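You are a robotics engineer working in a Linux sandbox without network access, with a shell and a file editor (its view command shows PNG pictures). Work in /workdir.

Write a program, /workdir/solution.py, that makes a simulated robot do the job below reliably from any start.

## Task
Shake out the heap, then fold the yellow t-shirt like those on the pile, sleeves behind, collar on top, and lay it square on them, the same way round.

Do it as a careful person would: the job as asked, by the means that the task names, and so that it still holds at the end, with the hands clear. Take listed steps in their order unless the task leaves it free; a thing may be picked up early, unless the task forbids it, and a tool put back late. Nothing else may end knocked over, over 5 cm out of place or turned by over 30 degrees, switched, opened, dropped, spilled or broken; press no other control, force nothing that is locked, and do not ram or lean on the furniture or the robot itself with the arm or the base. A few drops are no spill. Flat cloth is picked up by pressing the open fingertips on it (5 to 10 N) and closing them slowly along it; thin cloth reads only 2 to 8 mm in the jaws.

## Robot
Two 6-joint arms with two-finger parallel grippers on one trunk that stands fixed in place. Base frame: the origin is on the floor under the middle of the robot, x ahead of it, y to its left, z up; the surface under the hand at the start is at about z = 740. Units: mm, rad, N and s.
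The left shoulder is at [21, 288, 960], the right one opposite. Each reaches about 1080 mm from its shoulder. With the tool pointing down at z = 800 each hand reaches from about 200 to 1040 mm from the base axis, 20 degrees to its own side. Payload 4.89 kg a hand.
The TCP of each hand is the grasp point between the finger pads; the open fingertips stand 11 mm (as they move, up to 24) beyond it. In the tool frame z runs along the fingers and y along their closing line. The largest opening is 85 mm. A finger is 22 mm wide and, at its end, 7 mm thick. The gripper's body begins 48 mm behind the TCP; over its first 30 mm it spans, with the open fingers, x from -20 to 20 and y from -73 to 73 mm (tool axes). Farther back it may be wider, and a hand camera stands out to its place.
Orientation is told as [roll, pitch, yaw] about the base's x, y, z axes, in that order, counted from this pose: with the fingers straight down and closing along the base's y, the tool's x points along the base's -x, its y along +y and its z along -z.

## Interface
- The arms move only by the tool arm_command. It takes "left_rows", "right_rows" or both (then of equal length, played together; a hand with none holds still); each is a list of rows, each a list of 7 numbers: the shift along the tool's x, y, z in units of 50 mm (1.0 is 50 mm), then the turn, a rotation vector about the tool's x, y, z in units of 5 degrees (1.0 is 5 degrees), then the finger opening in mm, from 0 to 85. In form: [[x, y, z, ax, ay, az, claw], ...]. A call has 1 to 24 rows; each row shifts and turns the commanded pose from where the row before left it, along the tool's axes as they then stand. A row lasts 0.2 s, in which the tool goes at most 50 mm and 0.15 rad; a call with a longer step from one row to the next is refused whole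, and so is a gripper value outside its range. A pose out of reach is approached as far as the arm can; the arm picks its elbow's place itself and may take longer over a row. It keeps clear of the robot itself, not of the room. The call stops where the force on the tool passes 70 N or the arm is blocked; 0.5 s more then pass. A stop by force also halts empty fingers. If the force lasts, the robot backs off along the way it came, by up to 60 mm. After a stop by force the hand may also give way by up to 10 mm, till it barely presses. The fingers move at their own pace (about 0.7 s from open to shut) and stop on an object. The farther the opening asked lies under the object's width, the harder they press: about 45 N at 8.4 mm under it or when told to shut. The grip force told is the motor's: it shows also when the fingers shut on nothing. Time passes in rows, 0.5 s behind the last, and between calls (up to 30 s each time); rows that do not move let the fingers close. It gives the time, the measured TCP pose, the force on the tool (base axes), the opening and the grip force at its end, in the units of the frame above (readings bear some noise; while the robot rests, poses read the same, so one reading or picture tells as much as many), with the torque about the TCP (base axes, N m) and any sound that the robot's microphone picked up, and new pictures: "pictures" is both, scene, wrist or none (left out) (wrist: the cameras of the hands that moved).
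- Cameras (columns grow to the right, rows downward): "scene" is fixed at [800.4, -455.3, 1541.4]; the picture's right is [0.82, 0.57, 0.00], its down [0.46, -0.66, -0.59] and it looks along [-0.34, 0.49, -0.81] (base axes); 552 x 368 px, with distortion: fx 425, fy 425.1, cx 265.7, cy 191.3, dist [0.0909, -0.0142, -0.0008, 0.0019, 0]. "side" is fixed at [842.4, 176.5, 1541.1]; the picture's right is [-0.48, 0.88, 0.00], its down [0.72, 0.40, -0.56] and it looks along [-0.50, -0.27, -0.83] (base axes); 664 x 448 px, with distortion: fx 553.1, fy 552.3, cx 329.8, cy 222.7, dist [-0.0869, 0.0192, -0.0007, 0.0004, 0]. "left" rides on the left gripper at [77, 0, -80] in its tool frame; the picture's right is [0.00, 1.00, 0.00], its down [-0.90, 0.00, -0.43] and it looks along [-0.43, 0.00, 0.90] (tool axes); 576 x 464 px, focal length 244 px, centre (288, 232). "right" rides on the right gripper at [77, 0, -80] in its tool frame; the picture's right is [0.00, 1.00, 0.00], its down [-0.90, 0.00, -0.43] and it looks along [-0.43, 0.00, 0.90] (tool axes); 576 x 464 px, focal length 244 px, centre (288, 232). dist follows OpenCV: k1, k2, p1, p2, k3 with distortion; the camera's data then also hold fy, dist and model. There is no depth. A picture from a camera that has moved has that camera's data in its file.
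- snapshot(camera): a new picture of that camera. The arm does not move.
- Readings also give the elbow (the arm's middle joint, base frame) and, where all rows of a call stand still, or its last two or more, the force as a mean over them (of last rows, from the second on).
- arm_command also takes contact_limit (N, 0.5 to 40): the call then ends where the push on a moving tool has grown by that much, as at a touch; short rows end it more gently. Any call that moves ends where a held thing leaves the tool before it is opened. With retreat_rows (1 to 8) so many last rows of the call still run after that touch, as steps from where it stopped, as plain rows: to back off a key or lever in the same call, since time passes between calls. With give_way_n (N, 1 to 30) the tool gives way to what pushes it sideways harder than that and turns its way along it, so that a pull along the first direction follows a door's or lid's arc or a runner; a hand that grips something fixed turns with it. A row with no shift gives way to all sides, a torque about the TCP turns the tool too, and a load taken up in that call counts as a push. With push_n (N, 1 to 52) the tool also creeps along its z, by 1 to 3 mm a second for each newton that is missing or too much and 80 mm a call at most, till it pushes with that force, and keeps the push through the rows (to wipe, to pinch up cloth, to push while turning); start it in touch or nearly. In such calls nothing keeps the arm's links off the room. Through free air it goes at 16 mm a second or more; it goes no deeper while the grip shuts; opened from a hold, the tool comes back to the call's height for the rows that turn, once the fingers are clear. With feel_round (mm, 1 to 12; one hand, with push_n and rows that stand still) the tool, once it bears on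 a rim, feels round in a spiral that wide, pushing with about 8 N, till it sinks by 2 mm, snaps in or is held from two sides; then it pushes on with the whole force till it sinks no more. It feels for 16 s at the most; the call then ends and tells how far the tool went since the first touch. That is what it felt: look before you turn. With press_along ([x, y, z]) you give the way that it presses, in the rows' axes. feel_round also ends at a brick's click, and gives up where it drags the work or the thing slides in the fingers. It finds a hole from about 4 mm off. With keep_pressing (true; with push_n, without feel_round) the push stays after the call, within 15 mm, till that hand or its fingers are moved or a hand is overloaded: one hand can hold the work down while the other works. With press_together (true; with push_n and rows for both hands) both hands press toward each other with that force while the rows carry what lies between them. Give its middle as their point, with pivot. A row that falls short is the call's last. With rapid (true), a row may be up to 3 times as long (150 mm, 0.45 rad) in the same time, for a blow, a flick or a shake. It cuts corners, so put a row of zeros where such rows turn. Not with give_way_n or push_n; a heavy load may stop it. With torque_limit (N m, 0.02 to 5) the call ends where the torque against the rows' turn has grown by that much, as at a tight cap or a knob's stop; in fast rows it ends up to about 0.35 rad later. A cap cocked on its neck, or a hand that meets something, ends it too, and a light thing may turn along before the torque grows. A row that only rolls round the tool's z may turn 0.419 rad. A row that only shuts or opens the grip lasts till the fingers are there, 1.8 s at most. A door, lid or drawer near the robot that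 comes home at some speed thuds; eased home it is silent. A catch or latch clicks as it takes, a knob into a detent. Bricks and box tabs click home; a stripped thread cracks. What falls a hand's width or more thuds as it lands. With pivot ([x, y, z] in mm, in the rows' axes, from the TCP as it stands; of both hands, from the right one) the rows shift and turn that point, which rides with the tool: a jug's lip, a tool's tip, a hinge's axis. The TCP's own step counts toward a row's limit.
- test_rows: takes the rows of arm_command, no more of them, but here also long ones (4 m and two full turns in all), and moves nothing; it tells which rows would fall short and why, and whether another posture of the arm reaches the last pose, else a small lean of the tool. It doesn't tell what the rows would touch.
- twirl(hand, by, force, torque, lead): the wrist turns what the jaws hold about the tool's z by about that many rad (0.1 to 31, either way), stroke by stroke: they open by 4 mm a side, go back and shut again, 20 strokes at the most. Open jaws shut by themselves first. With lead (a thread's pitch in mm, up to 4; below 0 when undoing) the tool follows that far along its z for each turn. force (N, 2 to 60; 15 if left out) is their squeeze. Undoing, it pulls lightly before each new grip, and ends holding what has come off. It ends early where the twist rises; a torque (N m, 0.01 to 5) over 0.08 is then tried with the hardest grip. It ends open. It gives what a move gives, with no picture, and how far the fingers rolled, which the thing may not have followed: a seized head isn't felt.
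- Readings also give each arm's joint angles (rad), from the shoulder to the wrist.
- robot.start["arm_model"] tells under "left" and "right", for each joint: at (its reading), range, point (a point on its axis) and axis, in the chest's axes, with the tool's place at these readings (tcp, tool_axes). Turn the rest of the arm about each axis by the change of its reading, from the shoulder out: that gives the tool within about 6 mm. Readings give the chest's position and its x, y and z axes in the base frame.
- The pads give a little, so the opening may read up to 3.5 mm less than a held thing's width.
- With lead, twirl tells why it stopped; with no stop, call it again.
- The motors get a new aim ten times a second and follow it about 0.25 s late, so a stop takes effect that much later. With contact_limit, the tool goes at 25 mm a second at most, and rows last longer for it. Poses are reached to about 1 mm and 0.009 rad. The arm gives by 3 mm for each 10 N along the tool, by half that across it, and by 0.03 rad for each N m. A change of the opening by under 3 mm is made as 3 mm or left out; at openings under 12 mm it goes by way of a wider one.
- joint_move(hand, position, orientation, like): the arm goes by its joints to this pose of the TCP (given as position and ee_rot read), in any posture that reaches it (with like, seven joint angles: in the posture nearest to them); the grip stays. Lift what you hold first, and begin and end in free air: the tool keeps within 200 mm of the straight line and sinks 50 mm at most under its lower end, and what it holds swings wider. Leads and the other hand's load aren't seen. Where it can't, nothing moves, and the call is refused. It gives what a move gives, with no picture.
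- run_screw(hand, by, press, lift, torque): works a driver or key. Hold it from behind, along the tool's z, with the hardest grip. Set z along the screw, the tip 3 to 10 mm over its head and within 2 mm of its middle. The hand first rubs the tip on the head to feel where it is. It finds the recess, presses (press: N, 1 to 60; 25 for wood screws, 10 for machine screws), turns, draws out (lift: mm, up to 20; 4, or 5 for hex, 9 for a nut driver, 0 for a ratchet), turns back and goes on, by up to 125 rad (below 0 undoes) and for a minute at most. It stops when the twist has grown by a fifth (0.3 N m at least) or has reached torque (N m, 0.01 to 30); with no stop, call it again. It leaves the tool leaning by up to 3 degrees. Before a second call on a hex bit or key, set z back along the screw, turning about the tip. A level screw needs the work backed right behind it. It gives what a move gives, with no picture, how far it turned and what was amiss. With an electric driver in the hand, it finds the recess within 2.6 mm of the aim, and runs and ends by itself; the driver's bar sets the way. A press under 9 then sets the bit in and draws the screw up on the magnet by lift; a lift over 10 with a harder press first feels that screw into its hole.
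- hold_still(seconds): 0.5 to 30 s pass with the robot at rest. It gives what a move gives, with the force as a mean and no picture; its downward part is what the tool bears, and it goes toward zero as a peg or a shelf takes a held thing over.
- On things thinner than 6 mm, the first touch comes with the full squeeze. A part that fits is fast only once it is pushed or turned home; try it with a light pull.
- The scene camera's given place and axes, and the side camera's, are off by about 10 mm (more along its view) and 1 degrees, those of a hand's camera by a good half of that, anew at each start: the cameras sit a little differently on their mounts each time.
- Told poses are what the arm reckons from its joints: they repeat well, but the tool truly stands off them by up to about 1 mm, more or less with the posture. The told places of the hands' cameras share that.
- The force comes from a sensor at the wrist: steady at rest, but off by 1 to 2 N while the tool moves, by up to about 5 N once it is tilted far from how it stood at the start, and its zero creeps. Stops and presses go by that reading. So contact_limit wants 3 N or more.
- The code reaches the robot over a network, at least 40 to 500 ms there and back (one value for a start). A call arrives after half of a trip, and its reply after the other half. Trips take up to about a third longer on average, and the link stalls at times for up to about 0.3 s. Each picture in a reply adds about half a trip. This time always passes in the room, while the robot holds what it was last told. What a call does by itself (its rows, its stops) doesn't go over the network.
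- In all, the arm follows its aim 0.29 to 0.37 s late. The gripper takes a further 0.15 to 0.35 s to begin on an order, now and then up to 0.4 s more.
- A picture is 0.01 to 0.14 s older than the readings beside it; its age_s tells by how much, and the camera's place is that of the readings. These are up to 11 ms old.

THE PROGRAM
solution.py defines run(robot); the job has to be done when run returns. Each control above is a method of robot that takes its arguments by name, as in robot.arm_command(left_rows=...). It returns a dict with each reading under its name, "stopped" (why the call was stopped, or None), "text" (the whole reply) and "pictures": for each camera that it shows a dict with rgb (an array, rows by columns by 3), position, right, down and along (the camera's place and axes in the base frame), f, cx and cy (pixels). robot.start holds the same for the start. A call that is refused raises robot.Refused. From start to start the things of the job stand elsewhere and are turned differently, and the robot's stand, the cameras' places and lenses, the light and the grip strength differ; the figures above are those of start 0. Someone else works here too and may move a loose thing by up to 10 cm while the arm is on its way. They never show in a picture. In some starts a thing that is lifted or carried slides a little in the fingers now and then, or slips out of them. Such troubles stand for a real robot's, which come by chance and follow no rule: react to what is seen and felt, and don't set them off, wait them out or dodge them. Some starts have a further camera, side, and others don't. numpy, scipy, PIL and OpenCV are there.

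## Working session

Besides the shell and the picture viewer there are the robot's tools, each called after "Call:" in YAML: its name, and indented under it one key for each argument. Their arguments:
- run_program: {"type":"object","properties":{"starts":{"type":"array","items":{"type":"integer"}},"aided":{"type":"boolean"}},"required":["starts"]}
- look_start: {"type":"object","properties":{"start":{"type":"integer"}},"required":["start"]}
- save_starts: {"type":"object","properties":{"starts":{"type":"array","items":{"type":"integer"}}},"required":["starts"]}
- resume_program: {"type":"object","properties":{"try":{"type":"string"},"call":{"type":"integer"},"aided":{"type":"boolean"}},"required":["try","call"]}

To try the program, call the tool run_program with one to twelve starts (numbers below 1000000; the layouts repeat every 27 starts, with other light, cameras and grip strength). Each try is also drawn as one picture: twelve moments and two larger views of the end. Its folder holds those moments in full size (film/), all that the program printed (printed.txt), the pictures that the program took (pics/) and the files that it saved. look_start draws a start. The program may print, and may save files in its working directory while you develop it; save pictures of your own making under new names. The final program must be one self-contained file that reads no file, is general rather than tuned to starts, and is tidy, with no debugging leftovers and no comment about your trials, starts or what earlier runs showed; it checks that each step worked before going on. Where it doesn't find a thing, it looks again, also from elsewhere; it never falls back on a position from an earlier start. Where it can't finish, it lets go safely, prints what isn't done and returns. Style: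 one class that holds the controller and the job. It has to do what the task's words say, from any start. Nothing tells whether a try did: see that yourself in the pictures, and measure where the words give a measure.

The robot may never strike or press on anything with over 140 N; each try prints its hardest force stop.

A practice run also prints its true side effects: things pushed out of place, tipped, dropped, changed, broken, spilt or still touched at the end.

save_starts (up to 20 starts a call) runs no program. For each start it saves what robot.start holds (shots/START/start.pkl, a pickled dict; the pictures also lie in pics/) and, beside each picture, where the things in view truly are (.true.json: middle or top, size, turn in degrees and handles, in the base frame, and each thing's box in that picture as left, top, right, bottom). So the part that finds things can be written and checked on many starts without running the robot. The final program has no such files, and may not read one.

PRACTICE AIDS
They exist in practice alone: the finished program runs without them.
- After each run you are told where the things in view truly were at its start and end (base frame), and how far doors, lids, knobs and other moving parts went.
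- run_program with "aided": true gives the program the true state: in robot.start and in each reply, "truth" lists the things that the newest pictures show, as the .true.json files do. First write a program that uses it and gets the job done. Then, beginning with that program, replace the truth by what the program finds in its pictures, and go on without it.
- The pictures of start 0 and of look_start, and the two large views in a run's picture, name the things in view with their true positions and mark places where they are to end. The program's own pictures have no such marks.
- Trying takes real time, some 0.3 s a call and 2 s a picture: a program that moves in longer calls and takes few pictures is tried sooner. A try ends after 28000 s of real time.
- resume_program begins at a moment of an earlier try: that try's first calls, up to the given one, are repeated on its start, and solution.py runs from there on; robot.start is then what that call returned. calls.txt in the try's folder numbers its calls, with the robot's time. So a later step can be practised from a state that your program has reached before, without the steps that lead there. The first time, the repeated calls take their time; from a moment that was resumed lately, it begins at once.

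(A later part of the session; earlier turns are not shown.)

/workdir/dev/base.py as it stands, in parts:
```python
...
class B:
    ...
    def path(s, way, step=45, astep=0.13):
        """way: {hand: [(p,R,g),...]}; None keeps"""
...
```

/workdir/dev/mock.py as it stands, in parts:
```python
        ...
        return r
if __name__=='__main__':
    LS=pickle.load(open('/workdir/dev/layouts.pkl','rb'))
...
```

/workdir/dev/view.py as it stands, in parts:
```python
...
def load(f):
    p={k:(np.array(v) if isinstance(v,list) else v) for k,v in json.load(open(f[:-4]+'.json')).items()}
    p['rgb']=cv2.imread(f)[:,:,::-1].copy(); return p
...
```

View /workdir/tmp/v.jpg

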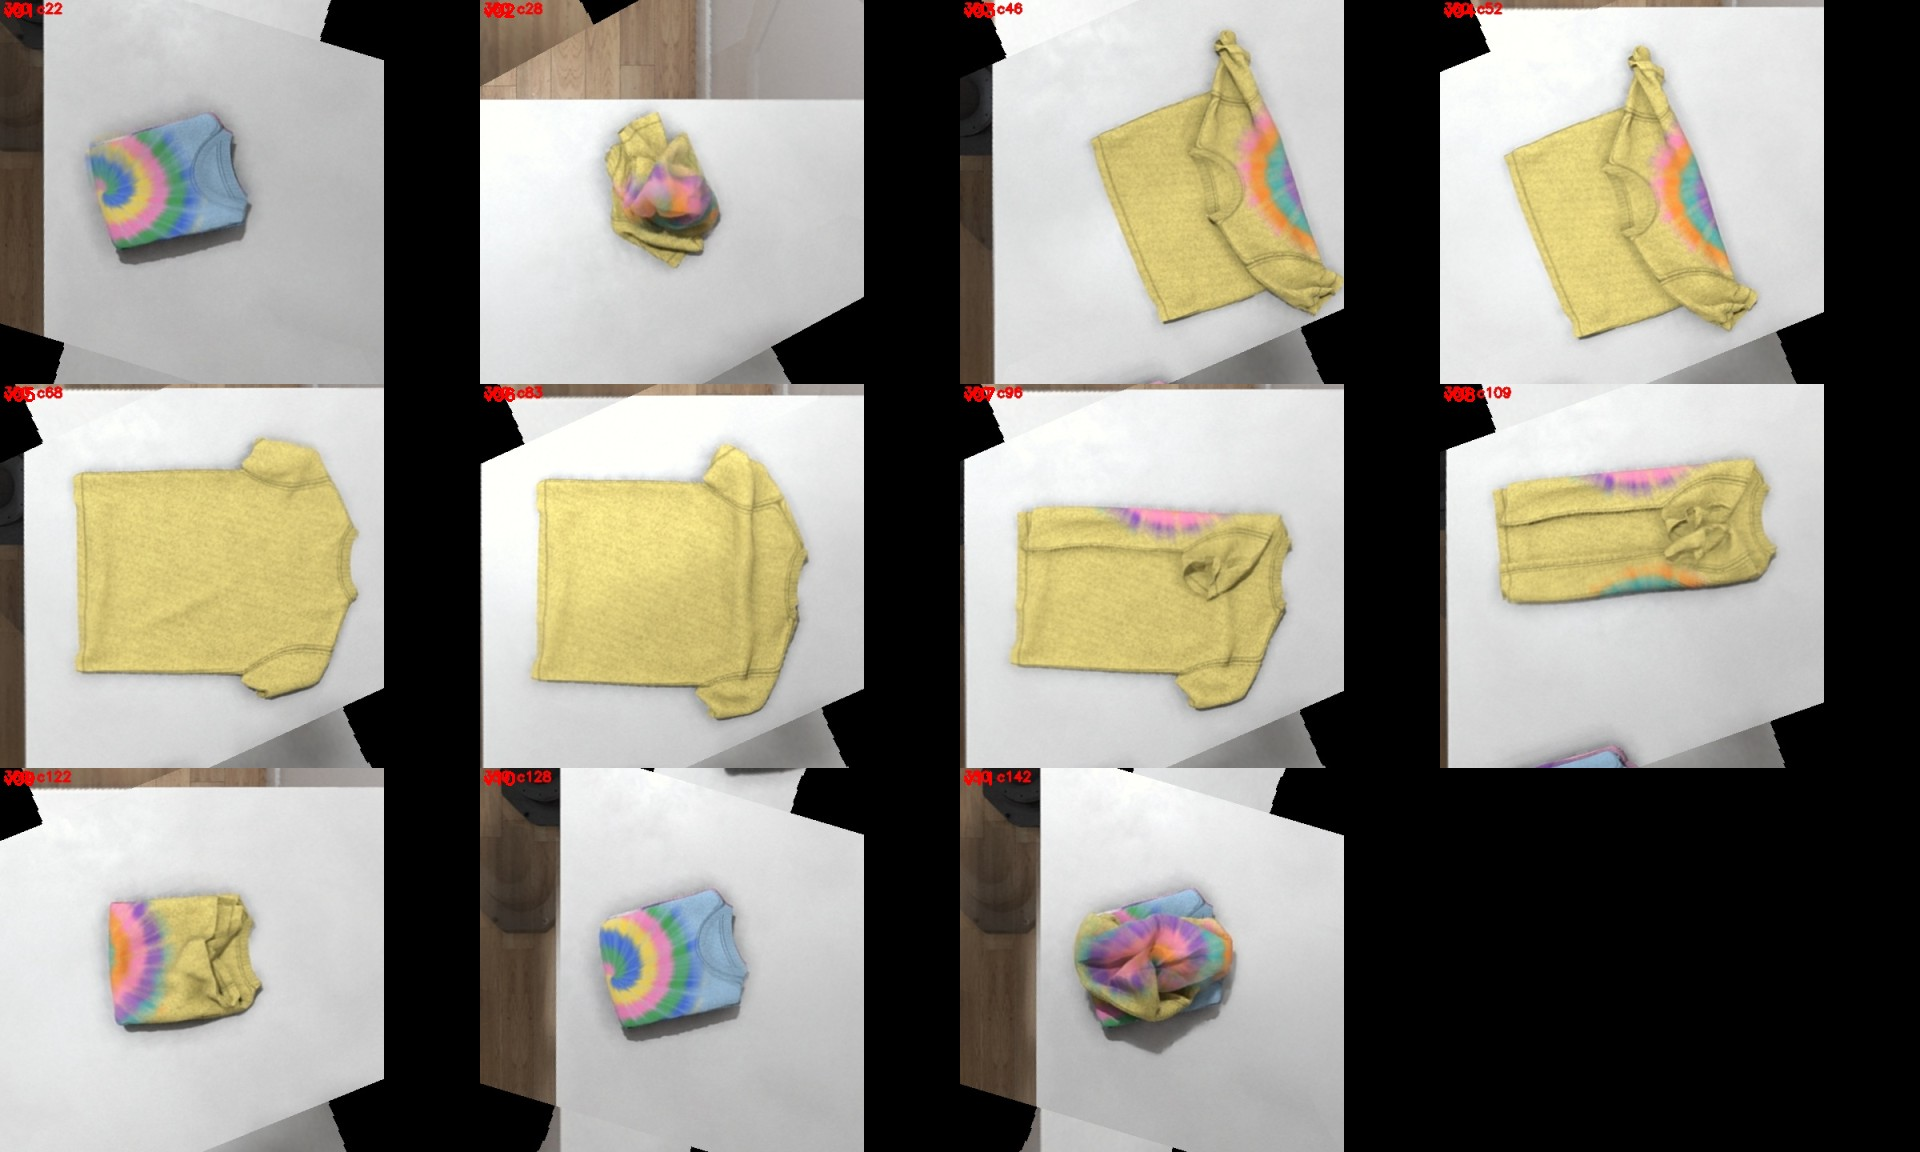

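View /workdir/runs/010_start350/film.png

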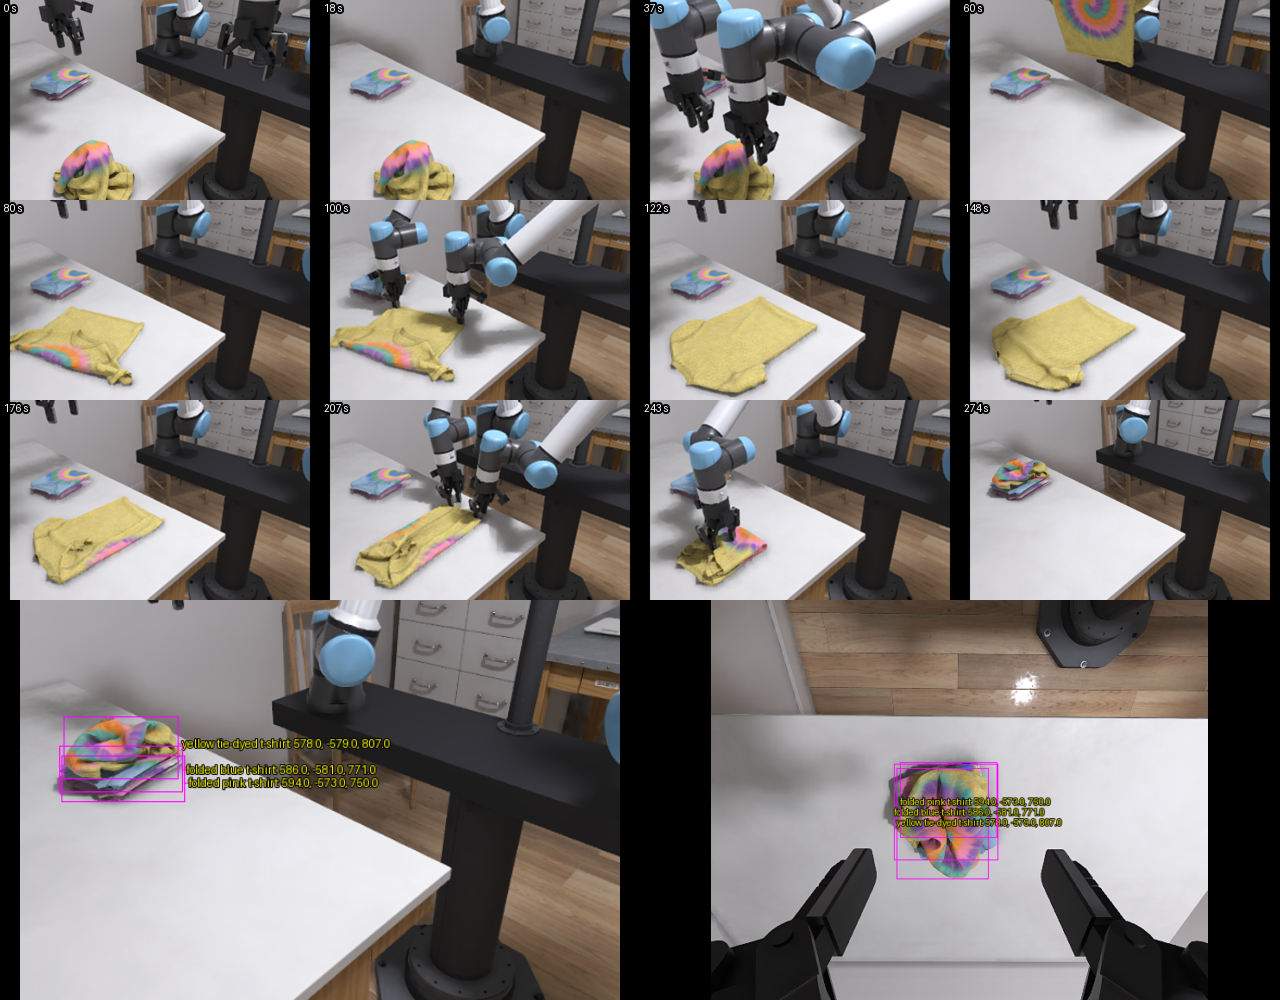

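```bash
cd /workdir; cat > dev/mont.py <<'E'
import sys, cv2, numpy as np, os
def mont(files, out, cols=3, w=560):
    ims=[]
    for f in files:
        im=cv2.imread(f) if isinstance(f,str) else f
        top=isinstance(f,str) and f.endswith('.jpg')
        h=w if im.shape[0]==im.shape[1] else int(w*im.shape[0]/im.shape[1]); 
        if ims: h=ims[0].shape[0]
        s=min(w/im.shape[1],h/im.shape[0])
        im=cv2.resize(im,None,fx=s,fy=s,interpolation=cv2.INTER_AREA if s<1 else cv2.INTER_CUBIC)
        c=np.zeros((h,w,3),'u1'); c[:im.shape[0],:im.shape[1]]=im[:h,:w]
        if isinstance(f,str): cv2.putText(c,os.path.basename(f)[:-4],(4,h-6),0,0.45,(0,0,255),1)
        ims.append(c)
    cols=min(cols,len(ims))
    while len(ims)%cols: ims.append(ims[0]*0)
    cv2.imwrite(out,np.vstack([np.hstack(ims[i:i+cols]) for i in range(0,len(ims),cols)]),[cv2.IMWRITE_JPEG_QUALITY,90])
if __name__=='__main__':
    mont(sys.argv[3:],os.environ.get('O','/workdir/tmp/v.jpg'),int(sys.argv[1]),int(sys.argv[2]))
E
for s in 335 346 325; do O=tmp/$s.jpg python3 dev/mont.py 7 270 runs/010_start$s/v*.jpg; done
```

```text
(no output)
```

View /workdir/tmp/335.jpg

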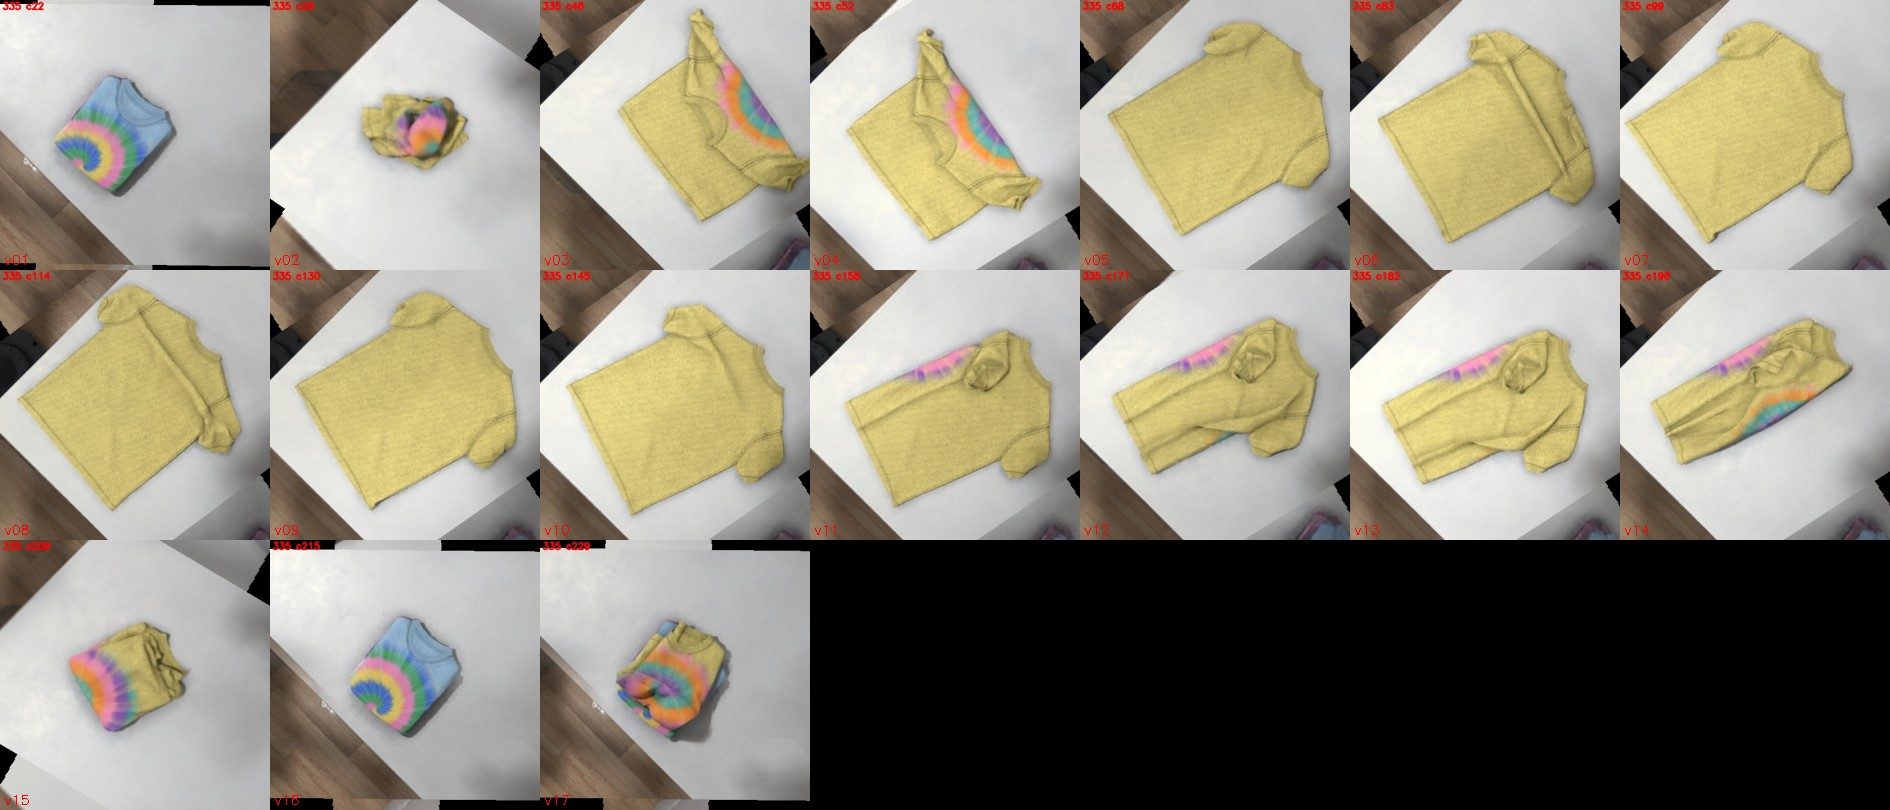

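View /workdir/tmp/346.jpg

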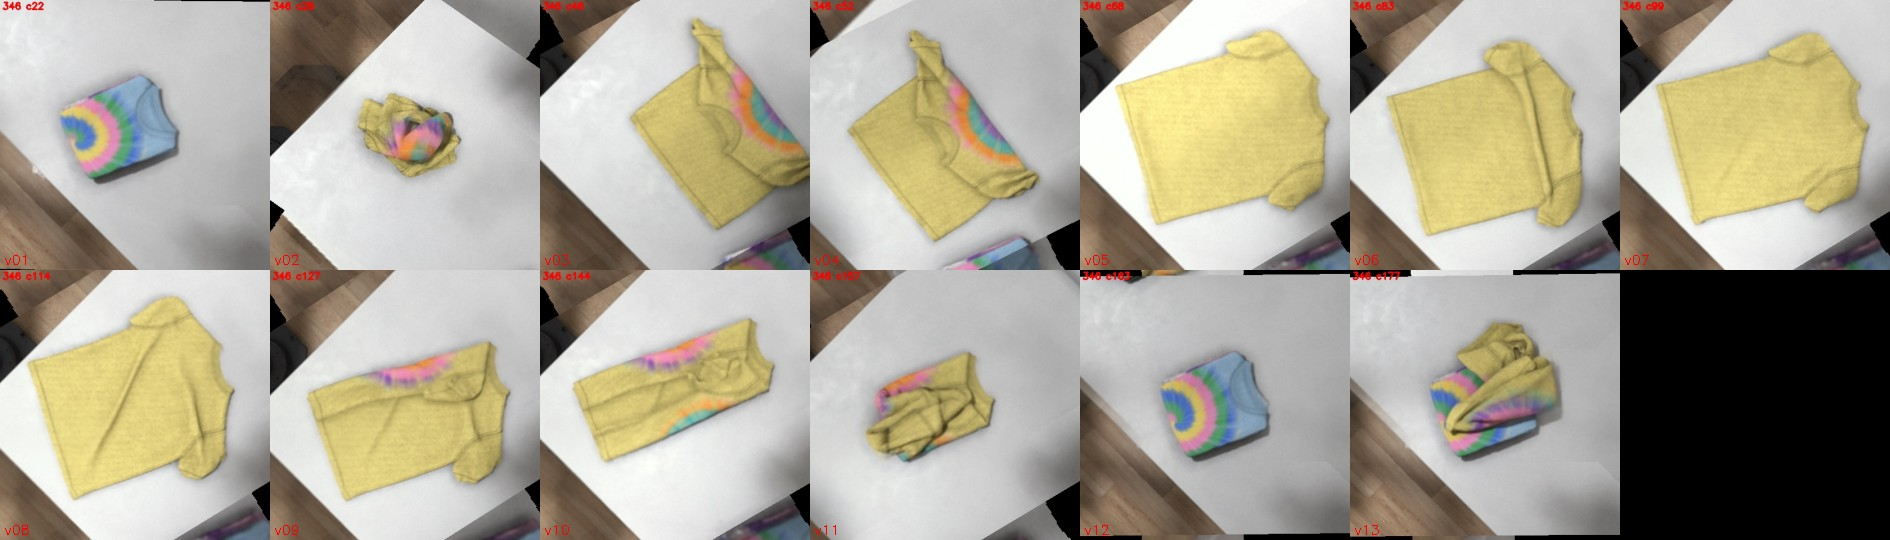

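View /workdir/tmp/325.jpg

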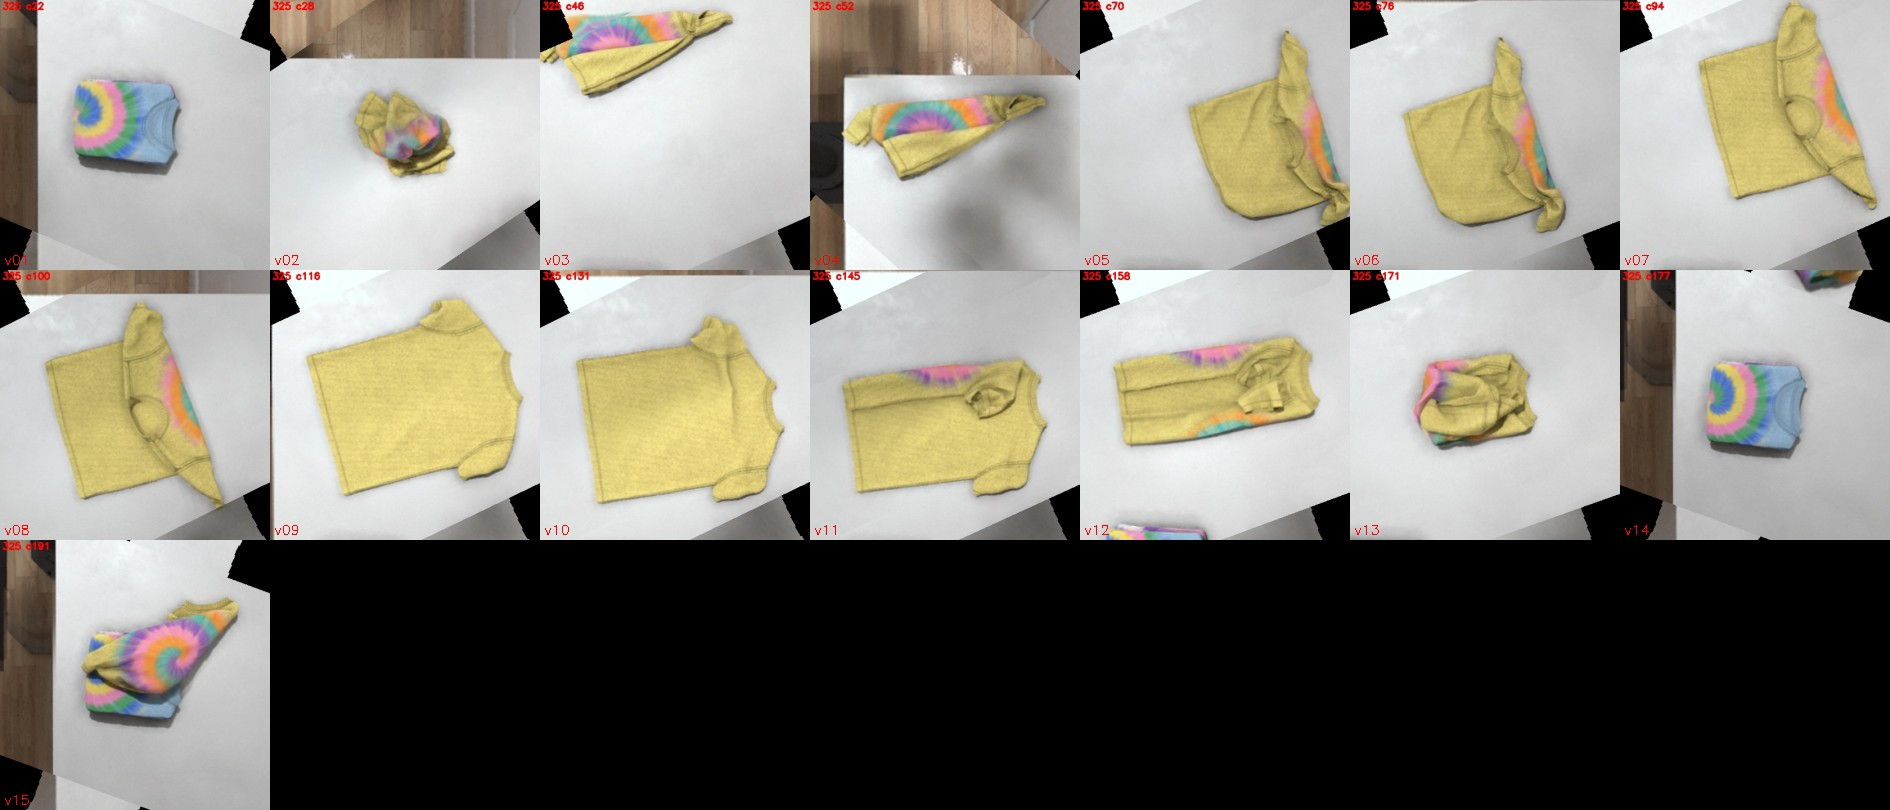

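```bash
cd /workdir; for s in 332 327 337 328 330; do O=tmp/$s.jpg python3 dev/mont.py 9 210 runs/010_start$s/v*.jpg; done; python3 -c "
import cv2,numpy as np
ims=[cv2.imread(f'tmp/{s}.jpg') for s in (332,327,337,328,330)]
W=max(i.shape[1] for i in ims)
cv2.imwrite('tmp/v.jpg',np.vstack([np.pad(i,((0,6),(0,W-i.shape[1]),(0,0))) for i in ims]))
"; for s in 324 348 336 330 328; do echo == $s; grep -B3 -A1 'out of reach' runs/010_start$s/log.txt | cut -c1-400; done
```

```text
== 324
< pinch True
#32 t=51 real=94 n=15 l [511, -178, 1172] g=4.0 F=1 r [650, -330, 1173] g=4.0 F=1 
#33 t=56 real=81 n=23 l [436, -102, 1172] g=4.0 F=3 r [724, -409, 1173] g=4.4 F=3 contact_limit stopped in row 20 (right hand): the force on the tool changed by as much as was asked; the commanded pose now 
#34 t=58 real=25 n=10 l [384, -210, 1173] g=3.6 F=2 r [717, -452, 1174] g=4.0 F=2  left hand out of reach, approached as far as the arm can: row 4 (row 4: the arm would meet the other arm; short by 11.0 mm and 0.017 rad)
> let_go (after call 34)
== 348
< pinch True
#32 t=48 real=56 n=14 l [549, -217, 1172] g=4.0 F=0 r [735, -306, 1171] g=3.2 F=2 
#33 t=53 real=72 n=23 l [458, -175, 1173] g=4.0 F=2 r [826, -348, 1173] g=3.2 F=3 contact_limit stopped in row 19 (right hand): the force on the tool changed by as much as was asked; the commanded pose now 
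#34 t=55 real=19 n=8 l [421, -241, 1173] g=4.0 F=2 r [789, -409, 1173] g=3.2 F=2  left hand out of reach, approached as far as the arm can: row 3 (row 3: the arm would meet the other arm; short by 20.0 mm and 0.035 rad)
> let_go (after call 34)
== 336
< pinch True
#32 t=48 real=61 n=14 l [437, -194, 1172] g=3.7 F=1 r [584, -327, 1174] g=3.1 F=1 
#33 t=53 real=83 n=23 l [356, -120, 1173] g=3.7 F=2 r [666, -400, 1175] g=3.1 F=2 contact_limit stopped in row 20 (right hand): the force on the tool changed by as much as was asked; the commanded pose now 
#34 t=55 real=20 n=9 l [306, -234, 1174] g=3.7 F=2 r [655, -449, 1174] g=2.8 F=2  left hand out of reach, approached as far as the arm can: row 4 (row 4: the arm would meet the other arm; short by 29.0 mm and 0.035 rad) right hand out of reach, approached as far as the arm can: row 4 (row 4: the arm would meet the other arm; short by 7.0 mm and 0.035 rad)
> let_go (after call 34)
== 330
< ([False, True], False) (array([790., -40., 225.]), np.float64(2.0))
> shake_and_lay (after call 85)
> pinch (after call 85)
#86 t=188 real=5 n=14 l [554, -219, 914] g=36.4 F=1 r [945, -209, 913] g=36.4 F=1 rapid  left hand out of reach, approached as far as the arm can: row 14 (row 14: the arm would meet the other arm; short by 44.0 mm and 0.035 rad) right hand out of reach, approached as far as the arm can: row 14 (row 14: the arm would meet the other arm; short by 12.0 mm and 0.07 rad)
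> let_go (after call 86)
== 328
< ([False, True], False) (array([880., -40., 210.]), np.float64(5.4))
> shake_and_lay (after call 166)
> pinch (after call 166)
#167 t=399 real=9 n=16 l [600, -242, 911] g=36.0 F=2 r [967, -133, 912] g=36.0 F=1 rapid  left hand out of reach, approached as far as the arm can: row 15 (row 15: the arm would meet the other arm; short by 14.0 mm and 0.017 rad)
> let_go (after call 167)
```

View /workdir/tmp/v.jpg

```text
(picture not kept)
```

```bash
cd /workdir; for s in 332 337 325; do echo == $s; sed -n 12,36p runs/010_start$s/log.txt | cut -c1-260; done; echo; grep -h 'left the tool' runs/010_*/log.txt | wc -l; grep -c 'left the tool' runs/010_*/log.txt; grep -A1 -h '> plan_lay' runs/010_start328/log.txt | grep '^<'; tail -qn1 runs/010_*/log.txt
```

```text
== 332
> find_hem (after call 28)
< find_hem None
> plan_lay (after call 28)
< ([False, True], False) (array([ 730., -130.,  135.]), np.float64(1.9))
> shake_and_lay (after call 28)
> pinch (after call 28)
#29 t=38 real=6 n=12 l [787, 135, 904] g=35.5 F=0 r [587, 94, 903] g=35.9 F=1 rapid 
#30 t=39 real=15 n=5 l [787, 134, 770] g=35.5 F=2 r [587, 94, 768] g=36.3 F=0 
#31 t=46 real=121 n=4 l [787, 134, 769] g=5.9 F=7 r [588, 95, 767] g=5.1 F=7 push_n 
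< pinch True
#32 t=49 real=50 n=13 l [646, 194, 1172] g=5.1 F=1 r [468, 99, 1173] g=4.7 F=1 
#33 t=54 real=68 n=23 l [743, 244, 1172] g=0.0 F=0 r [370, 48, 1174] g=4.7 F=1 contact_limit stopped in row 20 (left hand): the force on the tool changed by as much as was asked; the commanded pose now l
#34 t=56 real=20 n=6 l [572, 320, 1174] g=0.0 F=1 r [280, 28, 1174] g=4.7 F=1 
#35 t=60 real=56 n=12 l [572, 320, 1174] g=0.0 F=0 r [281, 28, 1174] g=4.7 F=0 rapid 
> set_down (after call 36)
#37 t=68 real=60 n=16 l [866, 27, 776] g=0.0 F=1 r [579, -273, 774] g=4.7 F=1 
#38 t=69 real=14 n=1 l [866, 27, 776] g=21.8 F=1 r [579, -273, 774] g=21.4 F=1 
#39 t=71 real=11 n=4 l [894, -2, 768] g=21.8 F=0 r [604, -298, 769] g=21.4 F=1 
#40 t=72 real=2 n=4 l [891, 1, 903] g=21.8 F=1 r [604, -298, 905] g=21.4 F=1 
< set_down False
#41 t=75 real=4 n=12 l [633, 52, 1134] g=85.0 F=1 r [427, -560, 1084] g=85.0 F=0 rapid 
#44 t=80 real=4 n=12 l [559, -43, 1133] g=85.0 F=1 r [430, -560, 1084] g=85.0 F=0 rapid 
   T [[271, 13, 666], [429, -118, 741], [587, -267, 754], [364, -20, 741], [419, -97, 778]] box [[239, -11], [571, -281], [594, -274], [332, 41]] 793.0 0.33
#47 t=84 real=5 n=12 l [429, 560, 1082] g=85.0 F=0 r [385, -74, 1132] g=85.0 F=1 rapid 
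#50 t=89 real=3 n=12 l [430, 559, 1084] g=85.0 F=0 r [461, -166, 1134] g=85.0 F=0 rapid 
== 337
> find_hem (after call 28)
< find_hem None
> plan_lay (after call 28)
< ([False, True], False) (array([760., 230., 165.]), np.float64(0.5))
> shake_and_lay (after call 28)
> pinch (after call 28)
#29 t=44 real=5 n=16 l [500, 497, 903] g=36.4 F=1 r [563, 306, 903] g=35.9 F=1 rapid 
#30 t=46 real=17 n=5 l [500, 497, 768] g=36.4 F=1 r [568, 308, 770] g=35.9 F=2 
#31 t=53 real=105 n=4 l [501, 497, 767] g=3.6 F=3 r [567, 309, 770] g=7.3 F=7 push_n 
< pinch True
#32 t=56 real=52 n=13 l [435, 472, 1173] g=3.6 F=1 r [443, 270, 1171] g=6.5 F=1 
#33 t=62 real=77 n=24 l [431, 581, 1173] g=3.6 F=1 r [450, 163, 1173] g=0.0 F=1 contact_limit stopped in row 20 (right hand): the held thing left the tool; the commanded pose is now the measured one
#34 t=64 real=19 n=5 l [397, 539, 1174] g=3.6 F=1 r [292, 143, 1174] g=0.0 F=1 
#35 t=67 real=44 n=12 l [398, 538, 1174] g=3.6 F=1 r [292, 143, 1174] g=0.0 F=0 rapid 
> set_down (after call 36)
#37 t=74 real=49 n=15 l [804, 430, 776] g=3.6 F=2 r [702, 34, 774] g=0.0 F=2 
#38 t=75 real=24 n=1 l [804, 430, 776] g=22.4 F=1 r [702, 34, 773] g=22.1 F=2 
#39 t=77 real=10 n=4 l [842, 419, 772] g=22.4 F=0 r [736, 25, 770] g=22.1 F=1 
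#40 t=79 real=2 n=4 l [842, 420, 905] g=22.4 F=1 r [736, 25, 904] g=22.1 F=0 
< set_down False
#41 t=82 real=4 n=12 l [592, 337, 1135] g=85.3 F=0 r [430, -560, 1083] g=85.3 F=1 rapid 
#44 t=87 real=4 n=12 l [562, 221, 1134] g=85.3 F=1 r [431, -560, 1084] g=85.3 F=0 rapid 
   T [[748, 543, 2], [624, 560, 2], [684, 790, 12], [781, 563, 1], [772, 646, 38]] box [[615, 557], [838, 539], [772, 731], [670, 796]] 79.0 0.29
#47 t=91 real=2 n=3 l [809, 234, 1133] g=85.3 F=1 r [430, -560, 1084] g=85.3 F=0 rapid 
#50 t=96 real=3 n=12 l [829, 353, 1133] g=85.3 F=1 r [430, -560, 1084] g=85.3 F=1 rapid 
== 325
> find_hem (after call 28)
< find_hem None
> plan_lay (after call 28)
< ([False, True], False) (array([ 790., -130.,  195.]), np.float64(0.2))
> shake_and_lay (after call 28)
> pinch (after call 28)
#29 t=38 real=4 n=11 l [558, 44, 906] g=36.4 F=0 r [699, -101, 904] g=36.0 F=1 rapid 
#30 t=41 real=17 n=5 l [558, 44, 771] g=36.4 F=1 r [698, -100, 769] g=36.0 F=2 
#31 t=47 real=133 n=4 l [559, 43, 767] g=3.5 F=7 r [698, -99, 769] g=6.6 F=7 push_n 
< pinch True
#32 t=51 real=57 n=14 l [452, -46, 1172] g=3.5 F=1 r [551, -223, 1175] g=5.9 F=1 
#33 t=56 real=77 n=24 l [392, 58, 1173] g=3.5 F=1 r [610, -326, 1175] g=0.0 F=0 contact_limit stopped in row 21 (right hand): the held thing left the tool; the commanded pose is now the measured one
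#34 t=58 real=21 n=6 l [319, -32, 1174] g=3.5 F=1 r [431, -450, 1174] g=0.0 F=0 
#35 t=62 real=44 n=12 l [319, -32, 1174] g=3.5 F=1 r [431, -452, 1173] g=0.0 F=1 rapid 
> set_down (after call 36)
#37 t=68 real=51 n=15 l [729, 78, 774] g=3.5 F=1 r [841, -341, 774] g=0.0 F=3 
#38 t=69 real=18 n=1 l [729, 78, 773] g=22.4 F=1 r [841, -341, 773] g=22.0 F=3 
#39 t=71 real=9 n=3 l [767, 89, 771] g=22.4 F=1 r [876, -333, 772] g=22.0 F=2 
#40 t=72 real=2 n=4 l [767, 88, 902] g=22.4 F=1 r [870, -335, 904] g=22.0 F=0 
< set_down False
#41 t=75 real=4 n=12 l [430, 559, 1084] g=84.7 F=1 r [582, -125, 1134] g=85.0 F=1 rapid 
#44 t=80 real=4 n=12 l [430, 561, 1084] g=84.7 F=1 r [631, -234, 1135] g=85.0 F=0 rapid 
   T [[448, -11, 741], [414, -82, 781], [716, 76, 763], [333, -8, 741], [507, -7, 742]] box [[284, 8], [303, -11], [731, 70], [723, 86]] 792.0 0.31
#47 t=85 real=5 n=12 l [472, -39, 1137] g=84.7 F=1 r [432, -560, 1086] g=85.0 F=1 rapid 
#50 t=90 real=5 n=12 l [553, 48, 1135] g=84.7 F=0 r [430, -561, 1085] g=85.0 F=0 rapid 

2
runs/010_start324/log.txt:0
runs/010_start325/log.txt:1
runs/010_start327/log.txt:0
runs/010_start328/log.txt:0
runs/010_start330/log.txt:0
runs/010_start332/log.txt:0
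runs/010_start335/log.txt:0
runs/010_start336/log.txt:0
runs/010_start337/log.txt:1
runs/010_start346/log.txt:0
runs/010_start348/log.txt:0
runs/010_start350/log.txt:0
< ([False, True], False) (array([880., -40., 210.]), np.float64(3.0))
< ([np.False_], True) None
< ([False, True], False) (array([880., -40., 210.]), np.float64(5.1))
< ([np.False_], True) None
< ([False, True], False) (array([880., -40., 210.]), np.float64(3.4))
< ([np.False_], True) None
< ([False, True], False) (array([880., -40., 210.]), np.float64(6.1))
< ([np.False_], True) None
< ([False, True], False) (array([880., -40., 210.]), np.float64(4.3))
< ([np.False_], True) None
< ([False, True], False) (array([880., -40., 210.]), np.float64(8.0))
< ([np.True_], True) None
< ([False, True], False) (array([880., -40., 210.]), np.float64(5.4))
END real 448
END real 2073
END real 2937
END real 2260
END real 988
END real 3153
END real 2346
END real 384
END real 615
END real 1809
END real 400
END real 1453
```

```bash
cd /workdir; cat runs/010_start335/printed.txt | cut -c1-600; head -c 1500 runs/010_start335/calls.txt; python3 - <<'E'
import pickle
d=pickle.load(open('runs/010_start335/v17.pkl','rb')); print(d['truth'])
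import json,glob
print(open(sorted(glob.glob('shots/0/pics/*scene*true.json'))[0]).read()[:3000])
E
```

```text
1 1.4 s arm_command
2 2.5 s hold_still
3 2.5 s snapshot
4 2.7 s snapshot
5 4.6 s arm_command
6 5.7 s hold_still
7 5.8 s snapshot
8 5.9 s snapshot
9 9.1 s arm_command
10 10.1 s hold_still
11 10.2 s snapshot
12 10.3 s snapshot
13 12.3 s arm_command
14 13.4 s hold_still
15 13.4 s snapshot
16 13.6 s snapshot
17 17.8 s arm_command
18 18.8 s hold_still
19 18.9 s snapshot
20 22.1 s arm_command
21 23.1 s hold_still
22 23.2 s snapshot
23 26.7 s arm_command
24 27.8 s hold_still
25 27.8 s snapshot
26 31.1 s arm_command
27 32.1 s hold_still
28 32.2 s snapshot
29 36.3 s arm_command
30 38.0 s arm_command
31 44.3 s arm_command
32 47.8 s arm_command
33 53.0 s arm_command
34 55.4 s arm_command
35 58.5 s arm_command
36 61.0 s hold_still
37 64.7 s arm_command
38 66.0 s arm_command
39 67.3 s arm_command
40 68.8 s arm_command
41 71.6 s arm_command
42 72.7 s hold_still
43 72.7 s snapshot
44 75.9 s arm_command
45 77.0 s hold_still
46 77.0 s snapshot
47 79.5 s arm_command
48 80.5 s hold_still
49 80.6 s snapshot
50 83.8 s arm_command
51 84.9 s hold_still
52 84.9 s snapshot
53 93.8 s arm_command
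54 95.5 s arm_command
55 97.5 s arm_command
56 102.7 s arm_command
57 107.1 s arm_command
58 109.7 s hold_still
59 113.9 s arm_command
60 115.2 s arm_command
61 116.5 s arm_command
62 118.0 s arm_command
63 121.1 s arm_command
64 122.2 s hold_still
65 122.2 s snapshot
66 125.5 s arm_command
67 126.6 s hold_still
68 126.7 s snapshot
69 129.3 s arm_command
70 131.0 s arm_command
71 133.5 s arm_command
72 134.6 s{'name': 'yellow tie-dyed t-shirt', 'centre': [852.0, -455.0, 800.0], 'corners': [[744.0, -453.0, 816.0], [861.0, -555.0, 793.0], [979.0, -388.0, 787.0], [884.0, -315.0, 796.0]], 'top_z': 846.0, 'own_corners': [[867.0, -363.0, 786.0], [903.0, -429.0, 786.0], [884.0, -451.0, 799.0], [842.0, -490.0, 790.0]], 'lies_open': 0.24, 'neck': [904.0, -329.0, 783.0]}
{"time_s": 0.0, "things": [{"name": "yellow tie-dyed t-shirt", "centre": [654.0, -61.0, 774.0], "corners": [[583.0, 26.0, 776.0], [687.0, -177.0, 744.0], [729.0, -145.0, 747.0], [646.0, 64.0, 751.0]], "top_z": 857.0, "own_corners": [[732.0, -80.0, 742.0], [661.0, -67.0, 741.0], [642.0, 48.0, 741.0], [680.0, -151.0, 741.0]], "lies_open": 0.2, "neck": [580.0, -8.0, 748.0], "box": [275, 199, 357, 310]}, {"name": "folded blue t-shirt", "centre": [402.0, -516.0, 771.0], "size": [189.0, 229.0, 21.0], "yaw": -105.0, "tilt": 0, "foot_top_z": [761.0, 782.0], "box": [-26, 300, 124, 388]}, {"name": "folded pink t-shirt", "centre": [407.0, -520.0, 750.0], "size": [189.0, 229.0, 21.0], "yaw": -106.0, "tilt": 0, "foot_top_z": [738.0, 762.0], "box": [70, 304, 129, 385]}]}
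```

View /workdir/runs/010_start335/film.png

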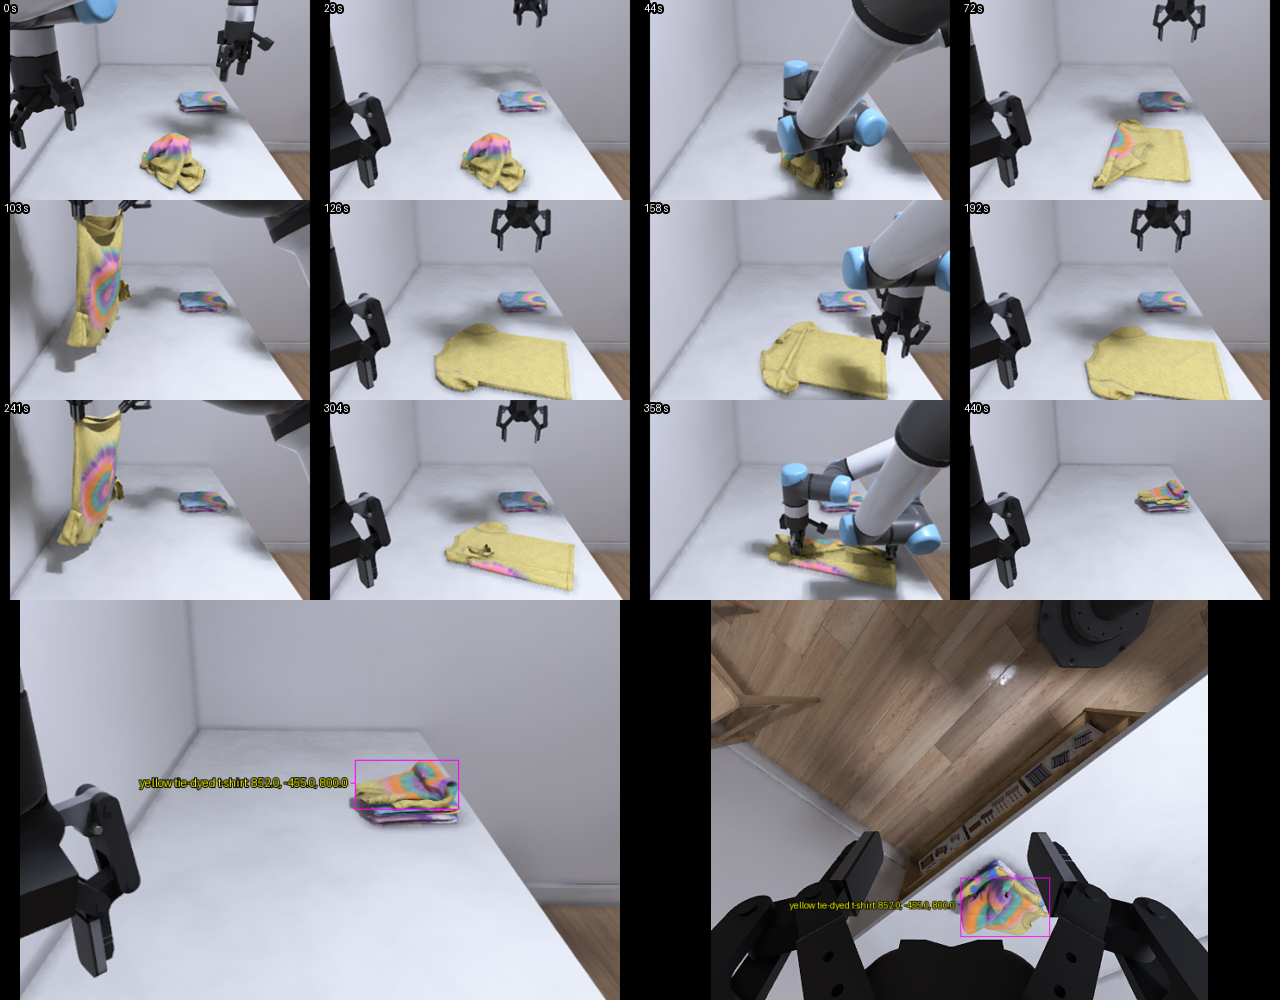

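```bash
cd /workdir; ls runs/010_start350/pics | tail -22; python3 - <<'E'
import cv2,numpy as np,pickle
def raw(s,k,j):
    d=pickle.load(open(f'runs/010_start{s}/v{k:02d}.pkl','rb')); c=np.nan_to_num(d['views'][j]['colour'].astype('f4')).clip(0,255).astype('u1')[...,::-1]
    return cv2.resize(c[20:290,153:423],None,fx=1.75,fy=1.75,interpolation=cv2.INTER_CUBIC)
cv2.imwrite('tmp/v.jpg',np.vstack([np.hstack([raw(350,8,0),raw(350,9,0),raw(350,9,1),raw(325,12,0)]),np.hstack([raw(335,14,0),raw(335,15,0),raw(335,17,0),raw(335,17,1)])]))
E
tail -32 runs/010_start335/log.txt | cut -c1-200
```

```text
104_right.json
104_right.png
116_right.json
116_right.png
120_right.json
120_right.png
132_right.json
132_right.png
135_right.json
135_right.png
147_right.json
147_right.png
150_right.json
150_right.png
154_right.json
154_right.png
157_right.json
157_right.png
170_right.json
170_right.png
173_right.json
173_right.png
> set_down (after call 199)
#200 t=383 real=68 n=18 l [769, 110, 786] g=2.3 F=3 r [809, -10, 790] g=2.3 F=1 
#201 t=384 real=15 n=1 l [768, 109, 785] g=22.5 F=2 r [810, -11, 790] g=22.5 F=1 
#202 t=386 real=10 n=3 l [802, 126, 784] g=22.5 F=2 r [846, 5, 787] g=22.5 F=1 
#203 t=387 real=5 n=4 l [802, 126, 916] g=22.5 F=2 r [842, 3, 919] g=22.5 F=2 
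< set_down True
#204 t=390 real=4 n=12 l [754, 75, 1130] g=84.8 F=1 r [430, -561, 1081] g=85.3 F=1 rapid 
#207 t=394 real=3 n=12 l [690, -27, 1133] g=84.8 F=1 r [431, -561, 1083] g=85.3 F=1 rapid 
   T [[810, 29, 758], [782, 57, 748], [702, 38, 753], [688, 22, 765], [813, 60, 742]] box [[664, -102], [844, 30], [751, 136], [582, 52]] 789.0 0.27
   fit 4 [622.8 -31.   28.6] 2.6 10.5
> stack (after call 209)
#210 t=399 real=3 n=12 l [430, 560, 1083] g=84.8 F=0 r [829, -491, 1136] g=85.3 F=1 rapid 
#213 t=403 real=4 n=12 l [430, 561, 1084] g=84.8 F=0 r [831, -372, 1134] g=85.3 F=2 rapid 
   T [[810, 29, 758], [782, 57, 748], [702, 38, 753], [688, 22, 765], [813, 60, 742]] box [[664, -102], [844, 30], [751, 136], [582, 52]] 789.0 0.27
pile (array([ 869.9, -432.8]), np.float64(49.9), array([223. , 188.5]), np.float64(772.0)) edges [ 930.4 -215.6 -130.4 2558.1]
> pinch (after call 215)
#216 t=408 real=5 n=12 l [431, 559, 1084] g=84.8 F=1 r [657, -12, 903] g=70.3 F=1 rapid 
#217 t=409 real=3 n=4 r [658, -12, 785] g=70.3 F=1 
#218 t=413 real=42 n=4 r [659, -12, 773] g=9.2 F=8 push_n 
< pinch True
> set_down (after call 218)
#219 t=419 real=65 n=24 r [907, -262, 1035] g=8.0 F=2 
#220 t=424 real=63 n=19 r [832, -477, 820] g=8.0 F=9 
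#221 t=426 real=42 n=1 r [832, -477, 823] g=35.9 F=1 
#222 t=428 real=17 n=3 r [806, -509, 813] g=35.9 F=1 
#223 t=429 real=16 n=4 r [807, -508, 945] g=35.9 F=2 
< set_down True
#224 t=431 real=4 n=6 l [430, 560, 1083] g=84.8 F=1 r [833, -371, 1132] g=85.3 F=1 rapid 
#227 t=435 real=3 n=12 l [430, 560, 1084] g=84.8 F=1 r [830, -492, 1134] g=85.3 F=1 rapid 
   T [[867, -363, 786], [903, -429, 786], [884, -451, 799], [842, -490, 790], [904, -329, 783]] box [[744, -453], [861, -555], [979, -388], [884, -315]] 846.0 0.24
#230 t=440 real=3 n=6 l [430, 561, 1085] g=84.8 F=1 r [431, -562, 1084] g=85.3 F=1 rapid 
END real 2346
```

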